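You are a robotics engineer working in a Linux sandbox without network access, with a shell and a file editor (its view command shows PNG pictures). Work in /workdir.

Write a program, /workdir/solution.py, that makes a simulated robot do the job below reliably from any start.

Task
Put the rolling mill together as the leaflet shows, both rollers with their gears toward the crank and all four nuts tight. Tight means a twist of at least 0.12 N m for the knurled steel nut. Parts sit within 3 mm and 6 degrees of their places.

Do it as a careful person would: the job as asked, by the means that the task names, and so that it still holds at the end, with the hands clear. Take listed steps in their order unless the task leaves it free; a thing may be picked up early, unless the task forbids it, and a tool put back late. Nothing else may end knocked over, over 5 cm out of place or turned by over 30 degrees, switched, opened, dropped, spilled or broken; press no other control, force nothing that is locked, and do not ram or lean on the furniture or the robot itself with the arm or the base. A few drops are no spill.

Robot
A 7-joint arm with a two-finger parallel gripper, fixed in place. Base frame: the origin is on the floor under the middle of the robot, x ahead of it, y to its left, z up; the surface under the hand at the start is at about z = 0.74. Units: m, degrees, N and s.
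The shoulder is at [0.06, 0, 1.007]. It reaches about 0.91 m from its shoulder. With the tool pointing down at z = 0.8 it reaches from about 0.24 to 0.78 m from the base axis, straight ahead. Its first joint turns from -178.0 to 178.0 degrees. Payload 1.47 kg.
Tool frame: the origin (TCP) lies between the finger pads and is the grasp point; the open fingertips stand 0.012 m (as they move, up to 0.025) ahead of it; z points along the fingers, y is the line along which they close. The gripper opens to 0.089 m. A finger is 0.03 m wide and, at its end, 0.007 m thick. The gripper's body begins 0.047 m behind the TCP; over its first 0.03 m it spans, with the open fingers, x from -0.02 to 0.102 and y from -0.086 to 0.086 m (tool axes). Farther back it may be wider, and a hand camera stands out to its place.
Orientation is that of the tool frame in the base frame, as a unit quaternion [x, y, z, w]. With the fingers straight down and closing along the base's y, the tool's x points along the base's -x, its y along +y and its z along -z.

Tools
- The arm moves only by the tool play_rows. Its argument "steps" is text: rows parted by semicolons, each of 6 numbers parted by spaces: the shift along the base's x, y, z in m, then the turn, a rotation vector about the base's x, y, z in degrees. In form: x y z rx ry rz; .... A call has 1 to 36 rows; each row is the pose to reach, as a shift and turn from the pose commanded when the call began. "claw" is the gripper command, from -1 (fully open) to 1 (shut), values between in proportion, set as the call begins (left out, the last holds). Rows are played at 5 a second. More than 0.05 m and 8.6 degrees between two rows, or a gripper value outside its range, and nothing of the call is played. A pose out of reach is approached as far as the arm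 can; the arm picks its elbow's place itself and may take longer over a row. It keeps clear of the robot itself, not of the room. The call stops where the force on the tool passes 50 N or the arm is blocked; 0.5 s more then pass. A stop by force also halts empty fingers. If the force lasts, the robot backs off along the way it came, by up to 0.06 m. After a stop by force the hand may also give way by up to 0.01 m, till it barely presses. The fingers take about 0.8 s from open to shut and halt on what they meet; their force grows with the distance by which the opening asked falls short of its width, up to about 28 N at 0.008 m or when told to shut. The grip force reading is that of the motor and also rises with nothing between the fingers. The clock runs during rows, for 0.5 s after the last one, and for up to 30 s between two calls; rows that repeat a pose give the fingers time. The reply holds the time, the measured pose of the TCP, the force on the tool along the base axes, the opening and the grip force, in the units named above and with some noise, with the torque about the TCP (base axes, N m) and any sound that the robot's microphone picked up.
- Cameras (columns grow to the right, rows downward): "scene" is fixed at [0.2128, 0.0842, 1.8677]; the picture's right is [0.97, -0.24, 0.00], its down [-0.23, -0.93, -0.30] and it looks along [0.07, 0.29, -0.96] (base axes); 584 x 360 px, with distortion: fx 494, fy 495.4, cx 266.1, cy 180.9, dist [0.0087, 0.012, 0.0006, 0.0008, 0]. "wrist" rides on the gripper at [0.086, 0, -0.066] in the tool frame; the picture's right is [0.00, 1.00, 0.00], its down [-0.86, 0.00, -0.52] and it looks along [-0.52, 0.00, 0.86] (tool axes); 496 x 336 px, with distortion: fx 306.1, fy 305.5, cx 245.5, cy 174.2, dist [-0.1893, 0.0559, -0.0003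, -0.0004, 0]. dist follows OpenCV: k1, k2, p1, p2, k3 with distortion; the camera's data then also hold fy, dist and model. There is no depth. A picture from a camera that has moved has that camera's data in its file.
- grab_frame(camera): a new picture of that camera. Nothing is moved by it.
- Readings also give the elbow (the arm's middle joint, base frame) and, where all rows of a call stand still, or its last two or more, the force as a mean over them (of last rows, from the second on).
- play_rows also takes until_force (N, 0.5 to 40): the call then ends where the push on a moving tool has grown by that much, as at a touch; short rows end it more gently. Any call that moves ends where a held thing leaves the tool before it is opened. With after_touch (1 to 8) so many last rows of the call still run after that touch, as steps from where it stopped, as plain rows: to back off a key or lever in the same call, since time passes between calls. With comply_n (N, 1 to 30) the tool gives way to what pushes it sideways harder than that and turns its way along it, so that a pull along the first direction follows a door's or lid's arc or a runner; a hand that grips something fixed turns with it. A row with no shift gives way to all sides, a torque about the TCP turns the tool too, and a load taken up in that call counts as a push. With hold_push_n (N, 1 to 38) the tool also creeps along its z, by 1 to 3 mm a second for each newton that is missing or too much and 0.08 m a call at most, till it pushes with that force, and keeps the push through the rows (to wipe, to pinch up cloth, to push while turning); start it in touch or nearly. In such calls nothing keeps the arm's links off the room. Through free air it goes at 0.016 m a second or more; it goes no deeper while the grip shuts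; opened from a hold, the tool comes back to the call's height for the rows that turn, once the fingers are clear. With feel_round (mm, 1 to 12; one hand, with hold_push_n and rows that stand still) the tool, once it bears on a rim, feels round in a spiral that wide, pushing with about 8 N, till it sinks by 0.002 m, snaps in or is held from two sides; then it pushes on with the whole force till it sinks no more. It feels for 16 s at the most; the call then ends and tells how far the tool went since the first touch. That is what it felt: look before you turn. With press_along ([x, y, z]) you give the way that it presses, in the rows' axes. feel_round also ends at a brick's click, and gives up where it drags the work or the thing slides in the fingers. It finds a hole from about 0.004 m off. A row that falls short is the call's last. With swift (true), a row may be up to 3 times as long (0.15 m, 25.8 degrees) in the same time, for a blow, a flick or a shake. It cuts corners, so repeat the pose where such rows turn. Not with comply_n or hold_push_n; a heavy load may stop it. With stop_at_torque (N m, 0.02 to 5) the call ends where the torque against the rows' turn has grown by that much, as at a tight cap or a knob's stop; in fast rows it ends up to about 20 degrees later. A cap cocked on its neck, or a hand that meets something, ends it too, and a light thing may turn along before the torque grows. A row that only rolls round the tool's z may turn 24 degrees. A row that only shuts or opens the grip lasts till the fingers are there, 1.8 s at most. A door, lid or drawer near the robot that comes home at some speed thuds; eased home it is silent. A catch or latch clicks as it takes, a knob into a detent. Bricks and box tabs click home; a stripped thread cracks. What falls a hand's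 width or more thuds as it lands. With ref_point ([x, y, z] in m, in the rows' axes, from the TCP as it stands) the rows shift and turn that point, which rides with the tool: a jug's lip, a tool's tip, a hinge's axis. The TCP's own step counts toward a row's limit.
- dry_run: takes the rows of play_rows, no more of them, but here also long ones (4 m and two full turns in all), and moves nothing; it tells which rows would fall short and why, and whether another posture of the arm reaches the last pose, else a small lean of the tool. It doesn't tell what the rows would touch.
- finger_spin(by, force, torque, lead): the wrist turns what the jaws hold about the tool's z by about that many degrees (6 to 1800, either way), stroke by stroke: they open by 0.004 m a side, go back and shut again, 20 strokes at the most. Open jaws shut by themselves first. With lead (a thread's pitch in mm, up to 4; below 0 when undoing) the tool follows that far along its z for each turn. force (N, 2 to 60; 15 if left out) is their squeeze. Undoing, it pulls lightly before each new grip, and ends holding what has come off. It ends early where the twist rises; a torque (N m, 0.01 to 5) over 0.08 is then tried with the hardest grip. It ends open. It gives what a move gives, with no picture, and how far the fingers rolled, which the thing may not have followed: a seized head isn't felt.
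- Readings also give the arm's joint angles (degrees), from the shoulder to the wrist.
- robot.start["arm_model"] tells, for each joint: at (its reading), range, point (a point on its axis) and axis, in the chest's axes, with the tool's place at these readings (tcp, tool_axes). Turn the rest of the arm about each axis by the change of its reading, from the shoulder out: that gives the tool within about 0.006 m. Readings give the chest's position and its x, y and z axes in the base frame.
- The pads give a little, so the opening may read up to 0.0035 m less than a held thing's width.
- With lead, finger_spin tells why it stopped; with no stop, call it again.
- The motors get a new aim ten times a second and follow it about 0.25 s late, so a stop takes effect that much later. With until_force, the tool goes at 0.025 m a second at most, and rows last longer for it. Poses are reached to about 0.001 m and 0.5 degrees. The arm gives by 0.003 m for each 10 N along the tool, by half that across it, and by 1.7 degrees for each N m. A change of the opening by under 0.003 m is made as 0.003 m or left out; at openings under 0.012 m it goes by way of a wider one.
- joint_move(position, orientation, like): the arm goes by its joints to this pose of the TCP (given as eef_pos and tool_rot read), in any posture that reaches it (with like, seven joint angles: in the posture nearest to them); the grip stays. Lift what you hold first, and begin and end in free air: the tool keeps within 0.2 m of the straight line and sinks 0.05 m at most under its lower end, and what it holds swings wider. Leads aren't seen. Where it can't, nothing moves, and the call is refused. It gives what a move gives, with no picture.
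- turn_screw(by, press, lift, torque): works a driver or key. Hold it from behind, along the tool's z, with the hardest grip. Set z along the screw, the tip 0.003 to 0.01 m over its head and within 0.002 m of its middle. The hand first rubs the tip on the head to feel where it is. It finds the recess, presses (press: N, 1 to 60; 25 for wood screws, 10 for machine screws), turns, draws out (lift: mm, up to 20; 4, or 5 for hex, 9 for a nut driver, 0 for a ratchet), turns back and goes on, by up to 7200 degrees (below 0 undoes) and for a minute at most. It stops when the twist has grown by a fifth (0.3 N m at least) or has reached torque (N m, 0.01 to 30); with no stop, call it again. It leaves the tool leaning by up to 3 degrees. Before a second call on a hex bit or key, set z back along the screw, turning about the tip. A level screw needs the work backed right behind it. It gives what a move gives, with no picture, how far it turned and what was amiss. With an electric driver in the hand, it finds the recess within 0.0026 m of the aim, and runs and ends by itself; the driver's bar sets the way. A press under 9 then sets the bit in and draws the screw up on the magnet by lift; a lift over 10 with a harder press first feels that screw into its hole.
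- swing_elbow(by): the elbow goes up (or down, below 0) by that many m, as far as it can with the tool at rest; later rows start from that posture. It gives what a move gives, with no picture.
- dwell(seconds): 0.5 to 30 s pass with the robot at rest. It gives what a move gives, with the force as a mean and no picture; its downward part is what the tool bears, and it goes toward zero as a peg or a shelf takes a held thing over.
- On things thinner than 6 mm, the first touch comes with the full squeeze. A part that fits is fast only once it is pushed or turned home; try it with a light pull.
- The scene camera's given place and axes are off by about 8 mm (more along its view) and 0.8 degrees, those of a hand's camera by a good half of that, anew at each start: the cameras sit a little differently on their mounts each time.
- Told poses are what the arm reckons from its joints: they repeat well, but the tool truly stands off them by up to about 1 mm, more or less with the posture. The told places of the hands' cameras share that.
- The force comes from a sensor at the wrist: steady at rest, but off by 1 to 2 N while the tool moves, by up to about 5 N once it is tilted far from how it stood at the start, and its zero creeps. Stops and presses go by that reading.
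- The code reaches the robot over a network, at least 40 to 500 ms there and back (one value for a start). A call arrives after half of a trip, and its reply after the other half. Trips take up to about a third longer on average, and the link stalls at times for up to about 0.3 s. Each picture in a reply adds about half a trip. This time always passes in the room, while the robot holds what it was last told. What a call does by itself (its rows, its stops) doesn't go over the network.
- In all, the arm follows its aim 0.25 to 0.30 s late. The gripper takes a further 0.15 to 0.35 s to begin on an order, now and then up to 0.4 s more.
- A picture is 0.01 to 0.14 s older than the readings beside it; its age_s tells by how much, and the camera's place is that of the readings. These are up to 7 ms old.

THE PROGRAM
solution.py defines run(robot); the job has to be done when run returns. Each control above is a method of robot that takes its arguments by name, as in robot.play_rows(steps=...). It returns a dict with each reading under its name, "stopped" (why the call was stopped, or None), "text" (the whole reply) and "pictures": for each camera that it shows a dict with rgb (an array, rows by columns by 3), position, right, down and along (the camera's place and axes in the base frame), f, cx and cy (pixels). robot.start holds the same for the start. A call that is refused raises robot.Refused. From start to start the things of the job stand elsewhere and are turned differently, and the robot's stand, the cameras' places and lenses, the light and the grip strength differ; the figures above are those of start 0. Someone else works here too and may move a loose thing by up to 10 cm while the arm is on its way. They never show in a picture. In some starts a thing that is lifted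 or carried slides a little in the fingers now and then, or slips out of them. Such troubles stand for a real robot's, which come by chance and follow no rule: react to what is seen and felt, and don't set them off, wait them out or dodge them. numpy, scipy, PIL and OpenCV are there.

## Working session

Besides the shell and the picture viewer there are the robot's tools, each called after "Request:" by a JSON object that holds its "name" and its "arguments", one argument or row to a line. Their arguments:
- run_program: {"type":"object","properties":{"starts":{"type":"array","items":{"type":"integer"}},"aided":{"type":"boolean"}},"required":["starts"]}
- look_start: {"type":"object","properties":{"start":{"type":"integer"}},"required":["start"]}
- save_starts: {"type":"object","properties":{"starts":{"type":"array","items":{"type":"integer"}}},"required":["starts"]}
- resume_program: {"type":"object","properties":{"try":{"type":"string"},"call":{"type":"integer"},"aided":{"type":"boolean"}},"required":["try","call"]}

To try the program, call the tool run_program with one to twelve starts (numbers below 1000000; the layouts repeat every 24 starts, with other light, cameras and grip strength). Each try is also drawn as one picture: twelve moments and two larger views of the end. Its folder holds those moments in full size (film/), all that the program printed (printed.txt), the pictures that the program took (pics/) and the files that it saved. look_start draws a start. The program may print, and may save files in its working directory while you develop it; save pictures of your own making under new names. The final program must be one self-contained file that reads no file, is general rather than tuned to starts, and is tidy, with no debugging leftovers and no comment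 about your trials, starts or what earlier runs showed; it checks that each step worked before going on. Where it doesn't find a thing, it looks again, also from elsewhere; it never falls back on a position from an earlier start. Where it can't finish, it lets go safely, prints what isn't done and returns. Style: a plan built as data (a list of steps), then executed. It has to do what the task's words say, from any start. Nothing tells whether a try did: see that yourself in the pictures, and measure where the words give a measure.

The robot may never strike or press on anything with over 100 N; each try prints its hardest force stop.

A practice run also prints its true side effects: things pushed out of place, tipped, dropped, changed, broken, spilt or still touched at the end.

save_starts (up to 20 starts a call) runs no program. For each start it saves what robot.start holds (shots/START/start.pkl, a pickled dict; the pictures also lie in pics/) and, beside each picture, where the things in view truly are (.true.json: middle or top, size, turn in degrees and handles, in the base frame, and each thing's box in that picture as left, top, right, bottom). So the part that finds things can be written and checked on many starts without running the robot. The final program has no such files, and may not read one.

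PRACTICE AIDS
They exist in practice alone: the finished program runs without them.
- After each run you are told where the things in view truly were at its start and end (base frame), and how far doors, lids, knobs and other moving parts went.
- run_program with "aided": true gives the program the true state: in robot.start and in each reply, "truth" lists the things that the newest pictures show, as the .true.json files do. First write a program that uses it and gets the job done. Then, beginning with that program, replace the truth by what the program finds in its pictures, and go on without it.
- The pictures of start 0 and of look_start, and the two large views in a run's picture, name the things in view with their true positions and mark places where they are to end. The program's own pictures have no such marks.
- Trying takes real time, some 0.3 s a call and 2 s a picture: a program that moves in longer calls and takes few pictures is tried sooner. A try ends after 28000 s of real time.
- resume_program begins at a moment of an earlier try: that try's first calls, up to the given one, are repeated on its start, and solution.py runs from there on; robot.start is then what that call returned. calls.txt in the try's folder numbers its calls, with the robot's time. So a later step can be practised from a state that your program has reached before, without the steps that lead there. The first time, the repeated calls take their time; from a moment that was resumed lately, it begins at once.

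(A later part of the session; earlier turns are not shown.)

View /workdir/v/a.png

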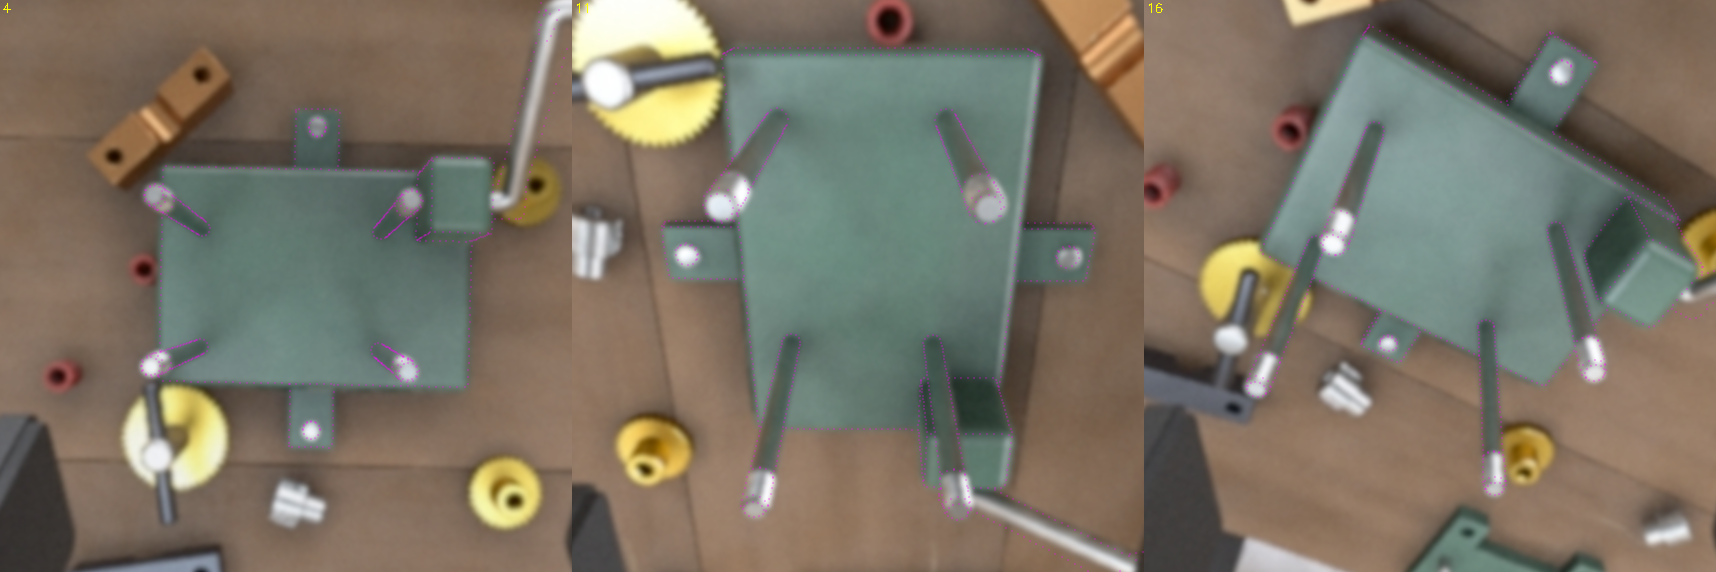

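```bash
cd /workdir && ls && wc -l src/*
```

```text
build.py
cal.pkl
cal1.pkl
cal2.pkl
col.pkl
dev.py
dv.py
exp1.py
kin.py
lib0.py
m1.pkl
m1.py
m2.pkl
m2.py
m3.py
m4.py
m4_00.pkl
m4_10.pkl
m4_11.pkl
m5.py
m6.py
m7.py
m8.py
mont.py
parts.pkl
pics
runs
shape.py
shots
sm.py
solution.py
src
src_v1
src_v2
src_v3
start0
t1.py
t10.py
t11.py
t12.py
t13.py
t14.py
t15.py
t16.py
t17.py
t18.py
t19.py
t2.py
t20.py
t21.py
t22.py
t23.py
t24.py
t25.py
t26.py
t3.py
t4.py
t5.py
t6.py
t7.py
t8.py
t9.py
tools.py
v
vis.py
   54 src/devtools.py
  187 src/s1_geometry.py
  115 src/s2_models.py
  283 src/s3_vision.py
  126 src/s4_bench.py
  120 src/s5_arm.py
  193 src/s6_grasp.py
  131 src/s7_scout.py
  296 src/s8_fitter.py
   42 src/s9_plan.py
 1547 total
```

```bash
cd /workdir && cat src/s1_geometry.py src/s2_models.py
```

```text
"""Puts the rolling mill together in the order of its leaflet.

Lengths are in mm, angles in degrees and forces in N; a pose is a 4 x 4 matrix. The mill's
frame has its origin on the table under the middle of the posts, x toward the crank and z up.
"""
import functools
import itertools
from dataclasses import dataclass

import cv2
import numpy as np
from numpy.linalg import inv, norm
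from scipy.spatial import ConvexHull, cKDTree
from scipy.spatial.transform import Rotation


# ---------------------------------------------------------------------------- geometry

X, Y, Z = np.eye(3)


def pose_of(position=(0, 0, 0), axes=np.eye(3)):
    pose = np.eye(4)
    pose[:3, :3], pose[:3, 3] = axes, position
    return pose


def shift(*xyz):
    return pose_of(np.hstack(xyz))


def turn(axis, degrees):
    return pose_of(axes=cv2.Rodrigues(axis * np.radians(degrees))[0])


def twist(motion):
    """The pose for a shift and a rotation vector, given as six numbers."""
    return shift(motion[:3]) @ turn(motion[3:], 1)


def rotation_vector(pose):
    return Rotation.from_matrix(pose[:3, :3]).as_rotvec(degrees=True)


def carry(pose, points):
    return points @ pose[:3, :3].T + pose[:3, 3]


def heading(vector):
    return np.degrees(np.arctan2(vector[1], vector[0]))


def angle_between(a, b):
    return np.degrees(np.arccos(np.clip(a @ b / norm(a) / norm(b), -1, 1)))


def spread(half, step):
    """Evenly spaced values from -half to half."""
    return np.linspace(-half, half, int(2 * half / step) + 2)


def between(poses, step):
    """Poses along straight lines through the given ones, the first left out, `step` mm apart at most."""
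    path = []
    for start, end in itertools.pairwise(poses):
        way, swing = (end - start)[:3, 3], rotation_vector(end @ inv(start))
        count = int(max(norm(way) / step, norm(swing) / 4)) + 1
        path += [pose_of(start[:3, 3] + way * t, (turn(swing, t) @ start)[:3, :3]) for t in np.arange(1, count + 1) / count]
    return path


def circle(radius, count):
    angles = np.arange(count) * 2 * np.pi / count
    return radius * np.c_[np.cos(angles), np.sin(angles), np.zeros(count)]


class Solid:
    """A convex piece of a shape. `crisp` is how far its edges are trusted in a picture."""

    def __init__(self, frame, half, crisp):
        self.frame, self.back = frame, inv(frame)
        self.half, self.radius, self.crisp = np.array(half, float), norm(half), crisp

    def cloud(self):
        """Points all over the surface."""
        return self.skin(3 if self.half.max() < 100 else 8)

    def slabs(self, eye, rays):
        """Where rays, in the solid's own frame, enter and leave each pair of its faces."""
        rays = np.where(abs(rays) < 1e-9, 1e-9, rays)
        a, b = (0.05 - self.half - eye) / rays, (self.half - 0.05 - eye) / rays
        return np.minimum(a, b), np.maximum(a, b)

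    def hides(self, eye, points):
        eye = carry(self.back, eye)
        rays = carry(self.back, points) - eye
        enter, leave = self.span(eye, rays)
        return (enter < leave) & (leave > 0) & (enter < 1 - 0.3 / norm(rays, axis=1))

    def distance(self, points):
        excess = self.excess(carry(self.back, points))
        return norm(np.maximum(excess, 0), axis=1) + np.minimum(excess.max(1), 0)


class Box(Solid):
    def __init__(self, x, y, z, crisp=1.0):
        low, high = np.array([x, y, z], float).T
        super().__init__(shift((low + high) / 2), (high - low) / 2, crisp)
        self.hull = carry(self.frame, self.half * list(itertools.product((-1, 1), repeat=3)))

    def excess(self, points):
        return abs(points) - self.half

    def span(self, eye, rays):
        enter, leave = self.slabs(eye, rays)
        return enter.max(1), leave.min(1)

    def skin(self, step):
        grid = np.stack(np.meshgrid(*(spread(h, step) for h in self.half)), -1).reshape(-1, 3)
        return carry(self.frame, grid[self.excess(grid).max(1) > -1e-6])

    def edges(self, eye, step):
        """Points along the edges, and the way the edge runs at each."""
        points, ways = [], []
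        for axis, way in enumerate((X, Y, Z)):
            along = spread(max(self.half[axis] - step / 2, 0), step)[:, None] * way
            for corner in self.hull[self.hull[:, axis] > self.frame[axis, 3]]:
                points.append(corner - way * self.half[axis] + along)
                ways.append(np.tile(way, (len(along), 1)))
        return np.vstack(points), np.vstack(ways)


class Rod(Solid):
    """A cylinder between two points; with next to no length, it marks the rim of a hole."""

    def __init__(self, start, end, radius, crisp=1.0):
        start, end = np.array(start, float), np.array(end, float)
        axes = Rotation.align_vectors([end - start], [Z])[0].as_matrix()
        super().__init__(pose_of((start + end) / 2, axes), (radius, radius, norm(end - start) / 2), crisp)
        self.hull = carry(self.frame, np.vstack([circle(radius, 16) + k * self.half[2] * Z for k in (-1, 1)]))

    def excess(self, points):
        return np.c_[norm(points[:, :2], axis=1), abs(points[:, 2])] - self.half[1:]

    def ends_facing(self, eye):
        along = carry(self.back, eye)[2]
        return [end for side, end in zip((-1, 1), np.split(self.hull, 2)) if side * along > self.half[2]]

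    def span(self, eye, rays):
        enter, leave = self.slabs(eye, rays)
        a, b = (rays[:, :2] ** 2).sum(1) + 1e-12, rays[:, :2] @ eye[:2]
        root = np.sqrt(np.maximum(b * b - a * (eye[:2] @ eye[:2] - (self.half[0] - 0.05) ** 2), 0))
        return np.maximum(enter[:, 2], (-b - root) / a), np.minimum(leave[:, 2], (-b + root) / a)

    def skin(self, step):
        radius, _, half = self.half
        rings = [(radius, z) for z in spread(half, step)]
        rings += [(r, z) for r in np.arange(step / 2, radius, step) for z in (-half, half)]
        return carry(self.frame, np.vstack([circle(r, int(6.3 * r / step) + 1) + z * Z for r, z in rings]))

    def edges(self, eye, step):
        """Points along the rims and the two sides seen from the eye, and the way they run."""
        radius, _, half = self.half
        rim = circle(radius, max(12, int(6.3 * radius / step)))
        ends = (-half, half) if half > 0.1 else (half,)
        points, ways = [rim + z * Z for z in ends], [np.cross(Z, rim) / radius for _ in ends]
        eye = carry(self.back, eye) * (1, 1, 0)
        if half > 0.1 and norm(eye) > radius:
            along = spread(max(half - step / 2, 0), step)[:, None] * Z
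            for side in (-1, 1):
                graze = turn(Z, side * np.degrees(np.arccos(radius / norm(eye))))
                points.append(carry(graze, eye * radius / norm(eye)) + along)
                ways.append(np.tile(Z, (len(along), 1)))
        return carry(self.frame, np.vstack(points)), np.vstack(ways) @ self.frame[:3, :3].T


def peg(x, y, radius, bottom, top, crisp=1.0):
    return Rod((x, y, bottom), (x, y, top), radius, crisp)


def hole(x, y, radius, z, crisp=2.0):
    return Rod((x, y, z - 0.01), (x, y, z + 0.01), radius, crisp)


def hull_of(shape, pose):
    return carry(pose, np.vstack([solid.hull for solid in shape]))


# ------------------------------------------------------------------ the mill and its parts

POSTS = [(-45, 30), (45, 30), (-45, -30), (45, -30)]
BASE_TOP, BRIDGE_TOP, POST_TOP = 24, 116, 130
NUT_LENGTH, NUT_PITCH, NUT_TWIST = 25.5, 1.25, 0.2

MILL_BASE = [Box((-65.7, 91), (-47.8, 61), (0, BASE_TOP), crisp=0.05), Box((0.5, 23.5), (-83.5, 96), (0, 7.7), crisp=0.3),
             Box((63, 90), (26, 59), (BASE_TOP, 66), crisp=0)]
MILL = MILL_BASE + [Rod((90, 42, 54), (106, 42, 54), 8, crisp=0), Rod((100, 42, 54), (105, 108, 102), 6, crisp=0),
                    Rod((100, 109, 103), (187, 109, 103), 12, crisp=0)]
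MILL += [peg(x, y, 3.8, BASE_TOP + 1, 115) for x, y in POSTS] + [peg(x, y, 4, 115, POST_TOP - 2, crisp=0) for x, y in POSTS]
MILL += [hole(x, y, 3.1, POST_TOP - 0.3) for x, y in POSTS] + [peg(12, y, 4.5, 8, 10, crisp=0) for y in (-74, 86)]
TRAY = [Box((218, 382), (-40, 100), (0, 7))] + [Box((268, 332), (y - 22, y + 22), (7, 13)) for y in (-7, 67)]
TRAY_LIFT = 7.5
SHEET, SHEET_FOOT, SHEET_LEAN = [Box((-215, 215), (-6, 4), (0, 303))], [Box((-215, 215), (0, 165), (0, 3))], 28
BENCH = Box((-500, 560), (-262, 380), (-50, 200))

UPRIGHT, LYING, OVER = np.eye(4), turn(Y, 90), turn(Y, 180)


@dataclass(eq=False)
class Grip:
    """The jaws close along `axis` to `width`, on the patch between two corners.

    In a rough grip the part may turn as they close, so it only serves to move the part elsewhere.
    """
    axis: np.ndarray
    width: float
    low: tuple
    high: tuple
    rough: bool = False

    def __post_init__(self):
        patch = Box(*zip(self.low, self.high))
        self.points = patch.skin(1)
        self.frame = pose_of(patch.frame[:3, 3], Rotation.align_vectors([self.axis], [Y])[0].as_matrix())


@dataclass(eq=False)
class Kind:
    """A kind of part. It looks the same after a turn by `symmetry` about its z."""
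    name: str
    patches: dict
    symmetry: int
    grips: list
    rests: list
    slides: bool = False

    def __post_init__(self):
        self.shape = [solid for solids in self.patches.values() for solid in solids]
        self.colour = next(filter(None, self.patches))
        points = hull_of(self.shape, np.eye(4))
        self.middle = (points.min(0) + points.max(0)) / 2
        self.rests = [shift(0, 0, -hull_of(self.shape, rest)[:, 2].min()) @ rest for rest in self.rests]


def bearing(name, colour, height):
    shape = [Box((-10, 10), (-40, -8.2), (0, height)), Box((-10, 10), (8.2, 40), (0, height)),
             Box((-10, 10), (-9, 9), (0, height - 8), crisp=0), hole(0, -30, 4.3, height), hole(0, 30, 4.3, height)]
    return Kind(name, {colour: shape}, 180, bar_grips(height), [UPRIGHT], slides=True)


def bar_grips(height):
    return [Grip(X, 20, (0, -40, 0), (0, 40, height)), Grip(Y, 80, (-10, 0, 0), (10, 0, height))]


TALL_BEARING = bearing('tall bearing', 'bronze', 26)
LOW_BEARING = bearing('low bearing', 'brass', 16)
CAP = Kind('bearing cap', {'grey': [Box((-10, 10), (-40, 40), (0, 18)), hole(0, -30, 4.3, 18), hole(0, 30, 4.3, 18)]},
           180, bar_grips(18), [UPRIGHT], slides=True)
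ROLLER = Kind('roller', {None: [peg(0, 0, 17.5, -33, 33, crisp=0.2)],
                         'steel': [peg(0, 0, 10, -32, 32, crisp=0), peg(0, 0, 7.8, -60, 58)],
                         'grey': [peg(0, 0, 17.8, 58, 70)]},
              15, [Grip(Y, 35, (0, 0, -25), (0, 0, 33))], [LYING])
SPRING = Kind('spring', {'red': [peg(0, 0, 7.25, 0.7, 19.3), hole(0, 0, 4.85, 19.3, crisp=1), hole(0, 0, 5, 0, crisp=0)]},
              15, [Grip(Y, 15, (0, 0, 0), (0, 0, 20))], [UPRIGHT], slides=True)
BRIDGE = Kind('bridge', {'green': [Box((-34, 34), (-19, 19), (0, 12)), Box((34, 56), (-40, 40), (0, 12)),
                                   Box((-56, -34), (-40, 40), (0, 12)), *(hole(x, y, 4.6, 12) for x, y in POSTS),
                                   *(peg(x, 0, 3.75, 12, 24, crisp=0.3) for x in (-45, 0, 45))]},
              180, [Grip(Y, 38, (-30, 0, 0), (30, 0, 12))], [UPRIGHT])
NUT = Kind('nut', {'steel': [peg(0, 0, 7.5, 0, 10.8), peg(0, 0, 10.6, 10.8, 25.5)]},
           15, [Grip(Y, 21, (0, 0, 10.5), (0, 0, 25.5)), Grip(Z, 25.5, (-5, -5, 12.75), (5, 5, 12.75))]
           + [Grip(carry(turn(X, a), Y), width, (-3, 0, 14), (3, 0, 14), rough=True) for a, width in ((15, 25), (30, 29), (45, 31), (60, 31), (75, 30))],
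           [LYING])
SMALL_GEAR = Kind('small gear', {'brass': [peg(0, 0, 17.5, 0, 8, crisp=0.5), peg(0, 0, 8.6, 8, 24), hole(0, 0, 4.4, 24)]},
                  15, [Grip(Y, 17.2, (0, 0, 8), (0, 0, 24))], [UPRIGHT])
LARGE_GEAR = Kind('large gear', {'brass': [peg(0, 0, 26.8, 0, 8, crisp=0.5)], None: [peg(0, 0, 7.6, 8, 51.5)],
                                 'grey': [Rod((-33.5, 0, 44.5), (33.5, 0, 44.5), 4.2)]},
                  180, [Grip(Y, 15.2, (0, 0, 9), (0, 0, 51)), Grip(X, 67, (0, -4, 40), (0, 4, 49))]
                  + [Grip(carry(turn(Z, a), Y), 53, (0, 0, 0), (0, 0, 8)) for a in (-40, -20, 20, 40)], [UPRIGHT])
KINDS = [ROLLER, BRIDGE, LARGE_GEAR, TALL_BEARING, LOW_BEARING, CAP, SMALL_GEAR, SPRING, NUT]


def fingertip(width):
    """How far the fingertips stand ahead of the TCP; they swing on links."""
    return np.sqrt(55 ** 2 - (width / 2 - 9) ** 2) - 30


@functools.cache
def jaws(width):
    """The fingers and their links in the tool's frame, at that opening."""
    tip, half, shape = fingertip(width), width / 2, []
    for side in (-1, 1):
        knuckle = (0, side * (47 + 0.35 * width), -43 - 0.32 * width)
        shape += [Box((-15.5, 15.5), sorted((side * half, side * (half + thick))), (-47, tip - behind))
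                  for thick, behind in ((8.7, 0), (10.7, 4), (13, 9), (16.5, 15), (21, 27))]
        shape += [Rod(knuckle, (0, side * (half + 11), tip - 45), 9), Rod(knuckle, (0, side * 35, -91), 9)]
    return shape


WRIST = [Box((-26, 32), (-52, 52), (-80, -46.5)), Box((-31, 35), (-52, 52), (-115, -80)), Box((-38, 38), (-49, 49), (-150, -115)),
         Box((-56, -30), (-24, 24), (-121, -83)), Box((74, 108), (-13, 13), (-101, -66)), Rod((36, 0, -123), (84, 0, -93), 7),
         peg(0, 0, 39, -185, -150), Rod((0, -53, -165), (0, 0, -165), 11), peg(0, 0, 56, -295, -185)]
```

```bash
cd /workdir && cat src/s3_vision.py src/s4_bench.py
```

```text
# ------------------------------------------------------------------------------ vision

def camera_pose(picture):
    axes = Rotation.from_matrix(np.array([picture['right'], picture['down'], picture['along']]).T)
    return pose_of(1000 * np.array(picture['position']), axes.as_matrix())


class View:
    """A picture with the distortion taken out, and the pose of the camera that took it."""

    def __init__(self, picture, correction=np.eye(4), wood=None):
        rgb = np.asarray(picture['rgb'], np.float32)
        size = np.array(rgb.shape[1::-1])
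        lens = np.array([[picture['f'], 0, picture['cx']],
                         [0, picture.get('fy', picture['f']), picture['cy']], [0, 0, 1]])
        self.lens = lens.copy()
        self.lens[:2, 2] += size // 12
        u, v = cv2.initUndistortRectifyMap(lens, np.array(picture.get('dist', [0] * 5), float), None, self.lens,
                                           tuple(size + size // 12 * 2), cv2.CV_32FC1)
        self.rgb = np.maximum(cv2.remap(cv2.GaussianBlur(rgb, (0, 0), 0.6), u, v, cv2.INTER_CUBIC,
                                        borderMode=cv2.BORDER_REPLICATE), 0)
        self.blind = (u < 2) | (v < 2) | (u > size[0] - 3) | (v > size[1] - 3)
        self.told = camera_pose(picture)
        self.pose = self.told @ correction
        self.colours = colours_of(self.rgb, wood_colour(self.rgb) if wood is None else wood)
        self.hand = [], np.eye(4)

    def pixels(self, points, pose=np.eye(4)):
        seen = carry(inv(self.pose) @ pose, points) @ self.lens.T
        return seen[..., :2] / np.maximum(seen[..., 2:], 10)

    def on_level(self, pixels, height):
        """The points at that height which the pixels show."""
        rays = np.insert(pixels, 2, 1, axis=-1) @ (self.pose[:3, :3] @ inv(self.lens)).T
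        return self.pose[:3, 3] + rays * (height - self.pose[2, 3]) / np.minimum(rays[..., 2:], -0.05)

    def slant(self, point):
        """How far from straight above the point is seen."""
        return angle_between(self.pose[:3, 3] - point, Z)

    def scale(self, point):
        """Pixels per mm at that point."""
        return self.lens[0, 0] / max(carry(inv(self.pose), point)[2], 10)

    def sees(self, points):
        """Whether the box round these points overlaps the picture."""
        ahead = carry(inv(self.pose), points)[:, 2].max() > 20
        pixels = self.pixels(points)
        return ahead and (pixels.max(0) > 0).all() and (pixels.min(0) < self.blind.shape[::-1]).all()

    def fill(self, hulls, pose, corner, size):
        mask = np.zeros(self.blind.shape if size is None else size[::-1], np.uint8)
        for hull in hulls:
            points = np.clip(self.pixels(hull, pose) - corner, -9000, 9000)
            cv2.fillConvexPoly(mask, cv2.convexHull(np.int32(np.round(points * 16))), 1, shift=4)
        return mask

    def silhouette(self, shape, pose, corner=(0, 0), size=None):
        return self.fill([solid.hull for solid in shape], pose, corner, size)

    def coat(self, shape, pose, corner=(0, 0), size=None):
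        """The silhouette without the ends of lying rods, which mirror the table."""
        rods = [solid for solid in shape if isinstance(solid, Rod) and solid.half[2] > 1 and abs((pose @ solid.frame)[2, 2]) < 0.7]
        ends = [end for rod in rods for end in rod.ends_facing(carry(inv(pose), self.pose[:3, 3]))]
        return self.silhouette(shape, pose, corner, size) & ~self.fill(ends, pose, corner, size)


def sample(image, pixels, outside=0):
    """Values of an image at pixels given as an array of n by m by 2."""
    return cv2.remap(np.float32(image), np.float32(pixels), None, cv2.INTER_LINEAR, borderValue=outside)


def visible(view, points, things):
    """Which of the points lie in the picture with none of the things before them."""
    shown = sample(view.blind, view.pixels(points)[None], 1)[0] < 0.1
    for shape, pose in things:
        eye, local = carry(inv(pose), view.pose[:3, 3]), carry(inv(pose), points)
        for solid in shape:
            shown[shown] = ~solid.hides(eye, local[shown])
    return shown


def outline(view, shape, pose, others):
    """The edges of a shape that a view shows: points, their pixels, normals there, and weights."""
    eye = carry(inv(pose), view.pose[:3, 3])
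    step = 3 / view.scale(pose[:3, 3])
    pieces = [(*solid.edges(eye, step), solid.crisp) for solid in shape if solid.crisp]
    points, ways = (np.vstack([piece[k] for piece in pieces]) for k in (0, 1))
    weights = np.hstack([np.full(len(piece[0]), piece[2]) for piece in pieces])
    pixels, shown = view.pixels(points, pose), visible(view, carry(pose, points), [(shape, pose), *others])
    ways = view.pixels(points + 0.1 * ways, pose) - pixels
    normals = ways[:, ::-1] * (-1, 1) / (norm(ways, axis=1, keepdims=True) + 1e-9)
    return points[shown], pixels[shown], normals[shown], weights[shown]


def seek_edges(view, pixels, normals, reach, colour=None, mask=None):
    """How far along each normal the picture has an edge, and how clear that edge is.

    On the border of the mask, an edge counts for more where the colour lies on its inner side.
    """
    steps = np.arange(-reach - 3, reach + 3.1, 0.5)
    lines = pixels[:, None] + normals[:, None] * steps[:, None]
    beside = normals[:, None, ::-1] * (1, -1)
    profile = sum(sample(view.rgb, lines + k * beside) for k in (-1, 0, 1)) / 3
    profile /= profile.mean((1, 2), keepdims=True) + 40
    slope = norm(profile[:, 6:-4] - profile[:, 4:-6], axis=2)
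    before, middle, after, steps = slope[:, :-2], slope[:, 1:-1], slope[:, 2:], steps[6:-6]
    favour = np.ones_like(middle)
    if colour:
        inner = sample(mask, pixels[:, None] + normals[:, None] * [[-2.5], [2.5]]) @ (1, -1)
        total = np.cumsum(sample(view.colours[colour], lines), axis=1)
        fall = (2 * total[:, 6:-6] - total[:, :-12] - total[:, 12:]) / 6
        favour = np.where(abs(inner[:, None]) > 0.9, np.clip(0.15 + fall * inner[:, None], 0.05, 1), 1)
    score = ((middle >= before) & (middle > after)) * np.sqrt(middle) * favour * np.exp(-(steps / reach) ** 2)
    best = np.arange(len(pixels)), score.argmax(1)
    bend = np.minimum(before[best] - 2 * middle[best] + after[best], -1e-9)
    offsets = steps[best[1]] + np.clip(0.25 * (before[best] - after[best]) / bend, -0.25, 0.25)
    return offsets, np.clip((middle[best] - 0.02) / 0.1, 0, 1) * (score[best] > 0) * favour[best]


def solve(slopes, offsets, weights, width, stiffness):
    """Least squares that discount offsets much wider than `width`."""
    change = np.zeros(slopes.shape[1])
    for _ in range(6):
        trust = weights / (1 + ((offsets - slopes @ change) / width) ** 2) ** 1.5
        change = np.linalg.solve(slopes.T @ (slopes * trust[:, None]) + stiffness * np.eye(len(change)),
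                                 slopes.T @ (trust * offsets))
    return change


def motions_in(frame, freedoms):
    """Unit shifts and turns (named x, y, z and a, b, c) of a frame, as its parent sees them."""
    motions = []
    for letter in freedoms:
        index = 'xyzabc'.index(letter)
        axis = frame[:3, index % 3]
        motions.append(np.r_[axis, 0, 0, 0] if index < 3 else np.r_[np.cross(frame[:3, 3], np.radians(axis)), axis])
    return np.array(motions)


def edge_equations(view, shape, pose, motions, reach, colour, others):
    """For each edge point: its response to the motions, its offset, its weight and how clear it is."""
    points, pixels, normals, weights = outline(view, shape, pose, others)
    if len(points) < 8:
        return None
    points = carry(inv(view.pose) @ pose, points)
    slopes = []
    for motion in motions:
        moved = (motion[:3] + np.cross(np.radians(motion[3:]), points)) @ view.lens.T
        slopes.append(((moved[:, :2] - pixels * moved[:, 2:]) * normals).sum(1) / points[:, 2])
    mask = view.coat(shape, pose) if colour else None
    offsets, clear = seek_edges(view, pixels, normals, reach, colour, mask)
    return np.array(slopes).T, offsets, weights, clear


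def fit(view, shape, pose, freedoms, reaches, axes=np.eye(4), colour=None, others=(), stiffness=0.05):
    """Moves a shape, with the given freedoms along `axes`, till its edges lie on those in the view.

    Returns its pose and the share of its edges that were found.
    """
    share = 0
    for reach in reaches:
        pivot = pose_of(hull_of(shape, pose).mean(0), axes[:3, :3])
        rows = edge_equations(view, shape, pose, motions_in(inv(view.pose) @ pivot, freedoms), reach, colour, others)
        if rows is None:
            return pose, 0
        slopes, offsets, weights, clear = rows
        change = solve(slopes, offsets, weights * clear, reach / 3, stiffness)
        share = np.average((abs(offsets - slopes @ change) < 0.8) & (clear > 0.15), weights=weights)
        pose = pivot @ twist(change @ motions_in(np.eye(4), freedoms)) @ inv(pivot) @ pose
    return pose, share


def calibrate(views, things, reaches, colour=None):
    """Fits, all at once, the camera's place on its mount, the table's height and the things on it.

    Moves the views' cameras; returns the things' poses and the share of edges that were found.
    """
    shapes, poses = map(list, zip(*things))
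    for reach in reaches:
        blocks = []
        for view, (k, shape) in itertools.product(views, enumerate(shapes)):
            if view.sees(hull_of(shape, poses[k])):
                motions = np.vstack([motions_in(inv(view.pose) @ shift(poses[k][:3, 3]), 'xycz'), -np.eye(6)])
                rows = edge_equations(view, shape, poses[k], motions, reach, colour, [view.hand, (shapes[0], poses[0])])
                if rows:
                    slopes = np.zeros((len(rows[0]), 3 * len(shapes) + 7))
                    slopes[:, 3 * k:3 * k + 3], slopes[:, -7:] = rows[0][:, :3], rows[0][:, 3:]
                    blocks.append((slopes, *rows[1:]))
        slopes, offsets, weights, clear = (np.concatenate(column) for column in zip(*blocks))
        change = solve(slopes, offsets, weights * clear, reach / 3, 0.02)
        for k, (x, y, yaw) in enumerate(change[:-7].reshape(-1, 3)):
            place = poses[k][:3, 3]
            poses[k] = shift(place + (x, y, change[-7])) @ turn(Z, yaw) @ shift(-place) @ poses[k]
        for view in views:
            view.pose = view.pose @ twist(change[-6:])
    return poses, np.average((abs(offsets - slopes @ change) < 0.8) & (clear > 0.15), weights=weights)


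def ramp(value, low, high):
    return np.clip((value - low) / (high - low), 0, 1)


def wood_colour(rgb):
    """The usual colour of the table: the median of a picture's warm pixels."""
    red, green, blue = np.moveaxis(rgb, 2, 0)
    warm = (red > 1.08 * green) & (green > 1.08 * blue) & (red < 1.7 * green) & (green < 1.7 * blue)
    return np.median(rgb[warm], axis=0) if warm.mean() > 0.02 else np.array([110.0, 87.0, 66.0])


def colours_of(rgb, wood):
    """How far each pixel has each of the parts' colours, judged against the table's wood."""
    red, green, blue = np.moveaxis(np.log((cv2.GaussianBlur(rgb, (0, 0), 0.7) + 10) / (wood + 10)), 2, 0)
    warm, yellow = red - blue, 2 * green - red - blue
    glare = ramp(rgb[..., 0], 210, 230) * ramp(green, 0.45, 0.65)
    woody = np.float32((warm > -0.28) & (warm < 0.15))
    sheen = cv2.blur(np.float32(warm) * woody, (45, 45)) / (cv2.blur(woody, (45, 45)) + 0.05)
    grey = ramp(sheen - warm, 0.09, 0.27) * ramp(-yellow, -0.22, -0.12)
    return {'bronze': np.maximum(ramp(warm, 0.16, 0.32) * ramp(-yellow, -0.42, -0.28) * ramp(yellow, -0.25, -0.1), 0.8 * glare),
            'brass': np.maximum(ramp(yellow, 0.2, 0.4) * ramp(warm, -0.15, 0.1), 0.8 * glare),
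            'green': ramp(green - red, 0.16, 0.3) * ramp(yellow, 0.08, 0.18) * ramp(-warm, 0.1, 0.25),
            'red': ramp(-yellow, 0.18, 0.45) * ramp(red - green, 0.05, 0.2),
            'grey': np.maximum(grey * (1 - glare), ramp(-green, 0.65, 0.95) * ramp(-warm, -0.25, -0.1)),
            'paper': ramp(-warm, 0.1, 0.25),
            'steel': np.maximum(grey, glare)}


def stencils(view, patches, pose):
    """A window round a part; in it, where each of its colours should be, and a rim where none should."""
    pixels = view.pixels(np.vstack([hull_of(shape, pose) for shape in patches.values()]))
    corner = np.floor(pixels.min(0)) - 6
    size = np.minimum(np.ceil(pixels.max(0)) + 7 - corner, 700).astype(int)
    insides, whole = {}, np.zeros(size[::-1], np.uint8)
    for colour, shape in reversed(patches.items()):
        if colour:
            insides[colour] = (view.coat(shape, pose, corner, size) > 0) & ~grown(whole, 1)
        whole |= view.silhouette(shape, pose, corner, size)
    return corner, size, insides, grown(whole, 5) & ~grown(whole, 1)


def grown(mask, pixels):
    return cv2.dilate(mask, np.ones((3, 3)), iterations=pixels) > 0


def window(image, corner, size):
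    return cv2.warpAffine(np.float32(image), np.c_[np.eye(2), -np.asarray(corner)], tuple(size))


def agreement(view, patches, pose, masked):
    """How well a part at that pose explains the view (1 at best), and how much of it shows."""
    corner, size, insides, rim = stencils(view, patches, pose)
    clear = window(~masked, corner, size)
    scores, shown = [], []
    for colour, inside in insides.items():
        seen = window(view.colours[colour], corner, size) * clear
        scores.append((seen * inside).sum() / max((clear * inside).sum(), 1) - (seen * rim).sum() / max((clear * rim).sum(), 1))
        shown.append((clear * inside).sum() / max(inside.sum(), 1))
    return np.mean(scores), np.mean(shown)


def match(view, patches, poses, play, masked):
    """Slides each pose of a part over the view, by `play` pixels each way; gives the best score and pose."""
    evidence = {colour: np.where(masked, 0, view.colours[colour] - 0.5) for colour in patches if colour}
    best = -1, None
    for pose in poses:
        corner, size, insides, rim = stencils(view, patches, pose)
        response = sum(cv2.matchTemplate(window(evidence[colour], corner - play, size + 2 * play),
                                         np.float32(inside / max(inside.sum(), 1) - rim / max(rim.sum(), 1)), cv2.TM_CCORR)
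                       for colour, inside in insides.items())
        _, score, _, spot = cv2.minMaxLoc(response / len(insides))
        if score > best[0]:
            middle = hull_of(next(iter(patches.values())), pose).mean(0)
            best = score, shift(view.on_level(view.pixels(middle) + spot - play, middle[2]) - middle) @ pose
    return best


def blobs(view, colour, masked):
    """The half sizes, areas and middles of the unmasked patches of a colour, the largest first."""
    mask = cv2.morphologyEx(np.uint8((view.colours[colour] > 0.5) & ~masked), cv2.MORPH_OPEN, np.ones((2, 2)))
    stats = cv2.connectedComponentsWithStats(cv2.morphologyEx(mask, cv2.MORPH_CLOSE, np.ones((5, 5))))[2][1:]
    return [(row[2:4] // 2, row[4], row[:2] + row[2:4] / 2) for row in stats[np.argsort(-stats[:, 4])]]


# --------------------------------------------------------------------- what is on the bench

LIKELY = 0.5


@dataclass(eq=False)
class Part:
    kind: Kind
    pose: np.ndarray
    score: float = 1.0
    sharpness: float = 0.0

    @property
    def middle(self):
        return carry(self.pose, self.kind.middle)

    @property
    def thing(self):
        return self.kind.shape, self.pose

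    def turned(self, degrees):
        return shift(self.middle) @ turn(Z, degrees) @ shift(-self.middle) @ self.pose

    @property
    def period(self):
        """The turn about the vertical after which the part looks the same."""
        return self.kind.symmetry if abs(self.pose[2, 2]) > 0.99 else 360


def covered(view, things):
    """The pixels that lie off the picture, on the hand or on one of the things."""
    mask = view.blind | grown(view.silhouette(*view.hand), 4)
    for shape, pose in things:
        if view.sees(hull_of(shape, pose)):
            mask = mask | grown(view.silhouette(shape, pose), 2)
    return mask


class Bench:
    """The mill, the things that stand fixed round it, and the parts as they were last seen."""

    def __init__(self, mill):
        self.mill, self.level = mill, mill[2, 3]
        self.fixtures = [(MILL, mill)]
        self.fitted, self.loose = [], []

    def things(self, but=None):
        return self.fixtures + [part.thing for part in self.fitted + self.loose if part is not but]

    def find_leaflet(self, views):
        """Places the leaflet by the two corners on which it stands."""
        grid = np.stack(np.meshgrid(np.arange(-480, 400, 2.0), np.arange(110, 320, 2.0), 0), -1)[:, :, 0]
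        votes = 0
        for view in views:
            votes += sample(np.where(covered(view, self.fixtures), 0, view.colours['paper'] - 0.5), view.pixels(grid, self.mill))
        paper = cv2.morphologyEx(np.uint8(votes > 0), cv2.MORPH_OPEN, np.ones((2, 2)))
        paper = cv2.morphologyEx(cv2.morphologyEx(paper, cv2.MORPH_CLOSE, np.ones((3, 3))), cv2.MORPH_OPEN, np.ones((3, 3)))
        count, labels, stats, _ = cv2.connectedComponentsWithStats(paper)
        if count < 2:
            return False
        points = grid[labels == 1 + stats[1:, 4].argmax()]
        left, right = (points[(points @ (side, 1, 0)).argmin()] for side in (0.6, -0.6))
        sheet = self.mill @ shift((left + right) / 2) @ turn(Z, heading(right - left)) @ turn(X, -SHEET_LEAN)
        self.fixtures += [(SHEET, sheet), (SHEET_FOOT, sheet @ turn(X, SHEET_LEAN))]
        return True

    def support(self, kind, point):
        """The height from which a part at that place rests."""
        on_tray = kind is ROLLER and TRAY[0].distance(carry(inv(self.mill), point)[None] * (1, 1, 0))[0] <= 0
        return self.level + TRAY_LIFT * on_tray

    def settle(self, view, part, masked, play=8):
        """The resting part as the view shows it: the best of several fits near the pose that it has."""
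        kind, fits = part.kind, []
        turns, freedoms = ([0], 'xy') if part.period < 90 else ([0, -3, 3, -6, 6], 'xyc')
        near = [view.hand] + [thing for thing in self.things(part) if norm(thing[1][:3, 3] - part.middle) < 250]
        for pose in [part.pose] + [match(view, kind.patches, [part.turned(a)], play, masked)[1] for a in turns]:
            pose, share = fit(view, kind.shape, pose, freedoms, (4, 3, 2, 1.5), colour=kind.colour, others=near)
            fits.append((share, *agreement(view, kind.patches, pose, masked), pose))
        share, score, shown, pose = max(fits, key=lambda found: found[0] + found[1] / 2)
        sharpness = view.scale(part.middle) * (shown * np.cos(np.radians(view.slant(part.middle)))) ** 2
        return Part(kind, pose, score * min(1, shown / 0.8) * min(1, 0.5 + share), sharpness)

    def sight(self, view, kind, blob, masked):
        """The part of that kind which best explains a patch of its colour, or None."""
        play, area, middle = blob
        spot = view.on_level(middle, self.level + 10)
        if view.slant(spot) > 42:
            return None
        poses = []
        for rest in kind.rests:
            part = Part(kind, shift(spot[:2] - carry(rest, kind.middle)[:2], self.support(kind, spot)) @ rest)
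            if 0.3 < area / max(view.silhouette(kind.patches[kind.colour], part.pose).sum(), 1) < 8:
                poses += [part.turned(yaw) for yaw in range(0, part.period - 5, 12)]
        score, pose = match(view, kind.patches, poses, play, masked)
        return self.settle(view, Part(kind, pose), masked) if score > 0.35 else None

    def update(self, view):
        """Finds the loose parts afresh wherever the view shows the table."""
        floor = view.on_level(np.dstack(np.indices(view.blind.shape)[::-1]), self.level)
        masked = BENCH.excess(carry(inv(self.mill @ BENCH.frame), floor)).max(2) > 0
        masked |= covered(view, self.fixtures + [part.thing for part in self.fitted])
        doubted = [part for part in self.loose if view.sees(hull_of(*part.thing)) and view.slant(part.middle) < 40
                   and agreement(view, part.kind.patches, part.pose, masked)[1] > 0.8]
        self.loose = [part for part in self.loose if part not in doubted]
        for _ in range(2):
            rest = masked | covered(view, [part.thing for part in self.loose])
            found = [self.sight(view, kind, blob, rest) for kind in KINDS for blob in blobs(view, kind.colour, rest)]
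            found = [part for part in found if part and part.score > LIKELY]
            self.admit(view, sorted(found, key=lambda part: (0.35 - part.score) * view.silhouette(*part.thing).sum()))
        for old in doubted:
            same = [part for part in self.loose if part.kind is old.kind and norm(part.middle - old.middle) < 6]
            if same and old.sharpness * old.score > same[0].sharpness * same[0].score:
                self.loose[self.loose.index(same[0])] = old
            elif not same and agreement(view, old.kind.patches, old.pose, masked)[0] > 0.3 and old.score > 0.7:
                self.admit(view, [old])

    def admit(self, view, parts):
        """Adds those of the parts, in their order, that don't lie where another one does."""
        for part in parts:
            inside = view.silhouette(*part.thing) > 0
            taken = sum(view.silhouette(*other.thing) for other in self.loose if norm(other.middle - part.middle) < 100)
            if (inside * taken > 0).sum() < 0.3 * inside.sum():
                self.loose.append(part)
```

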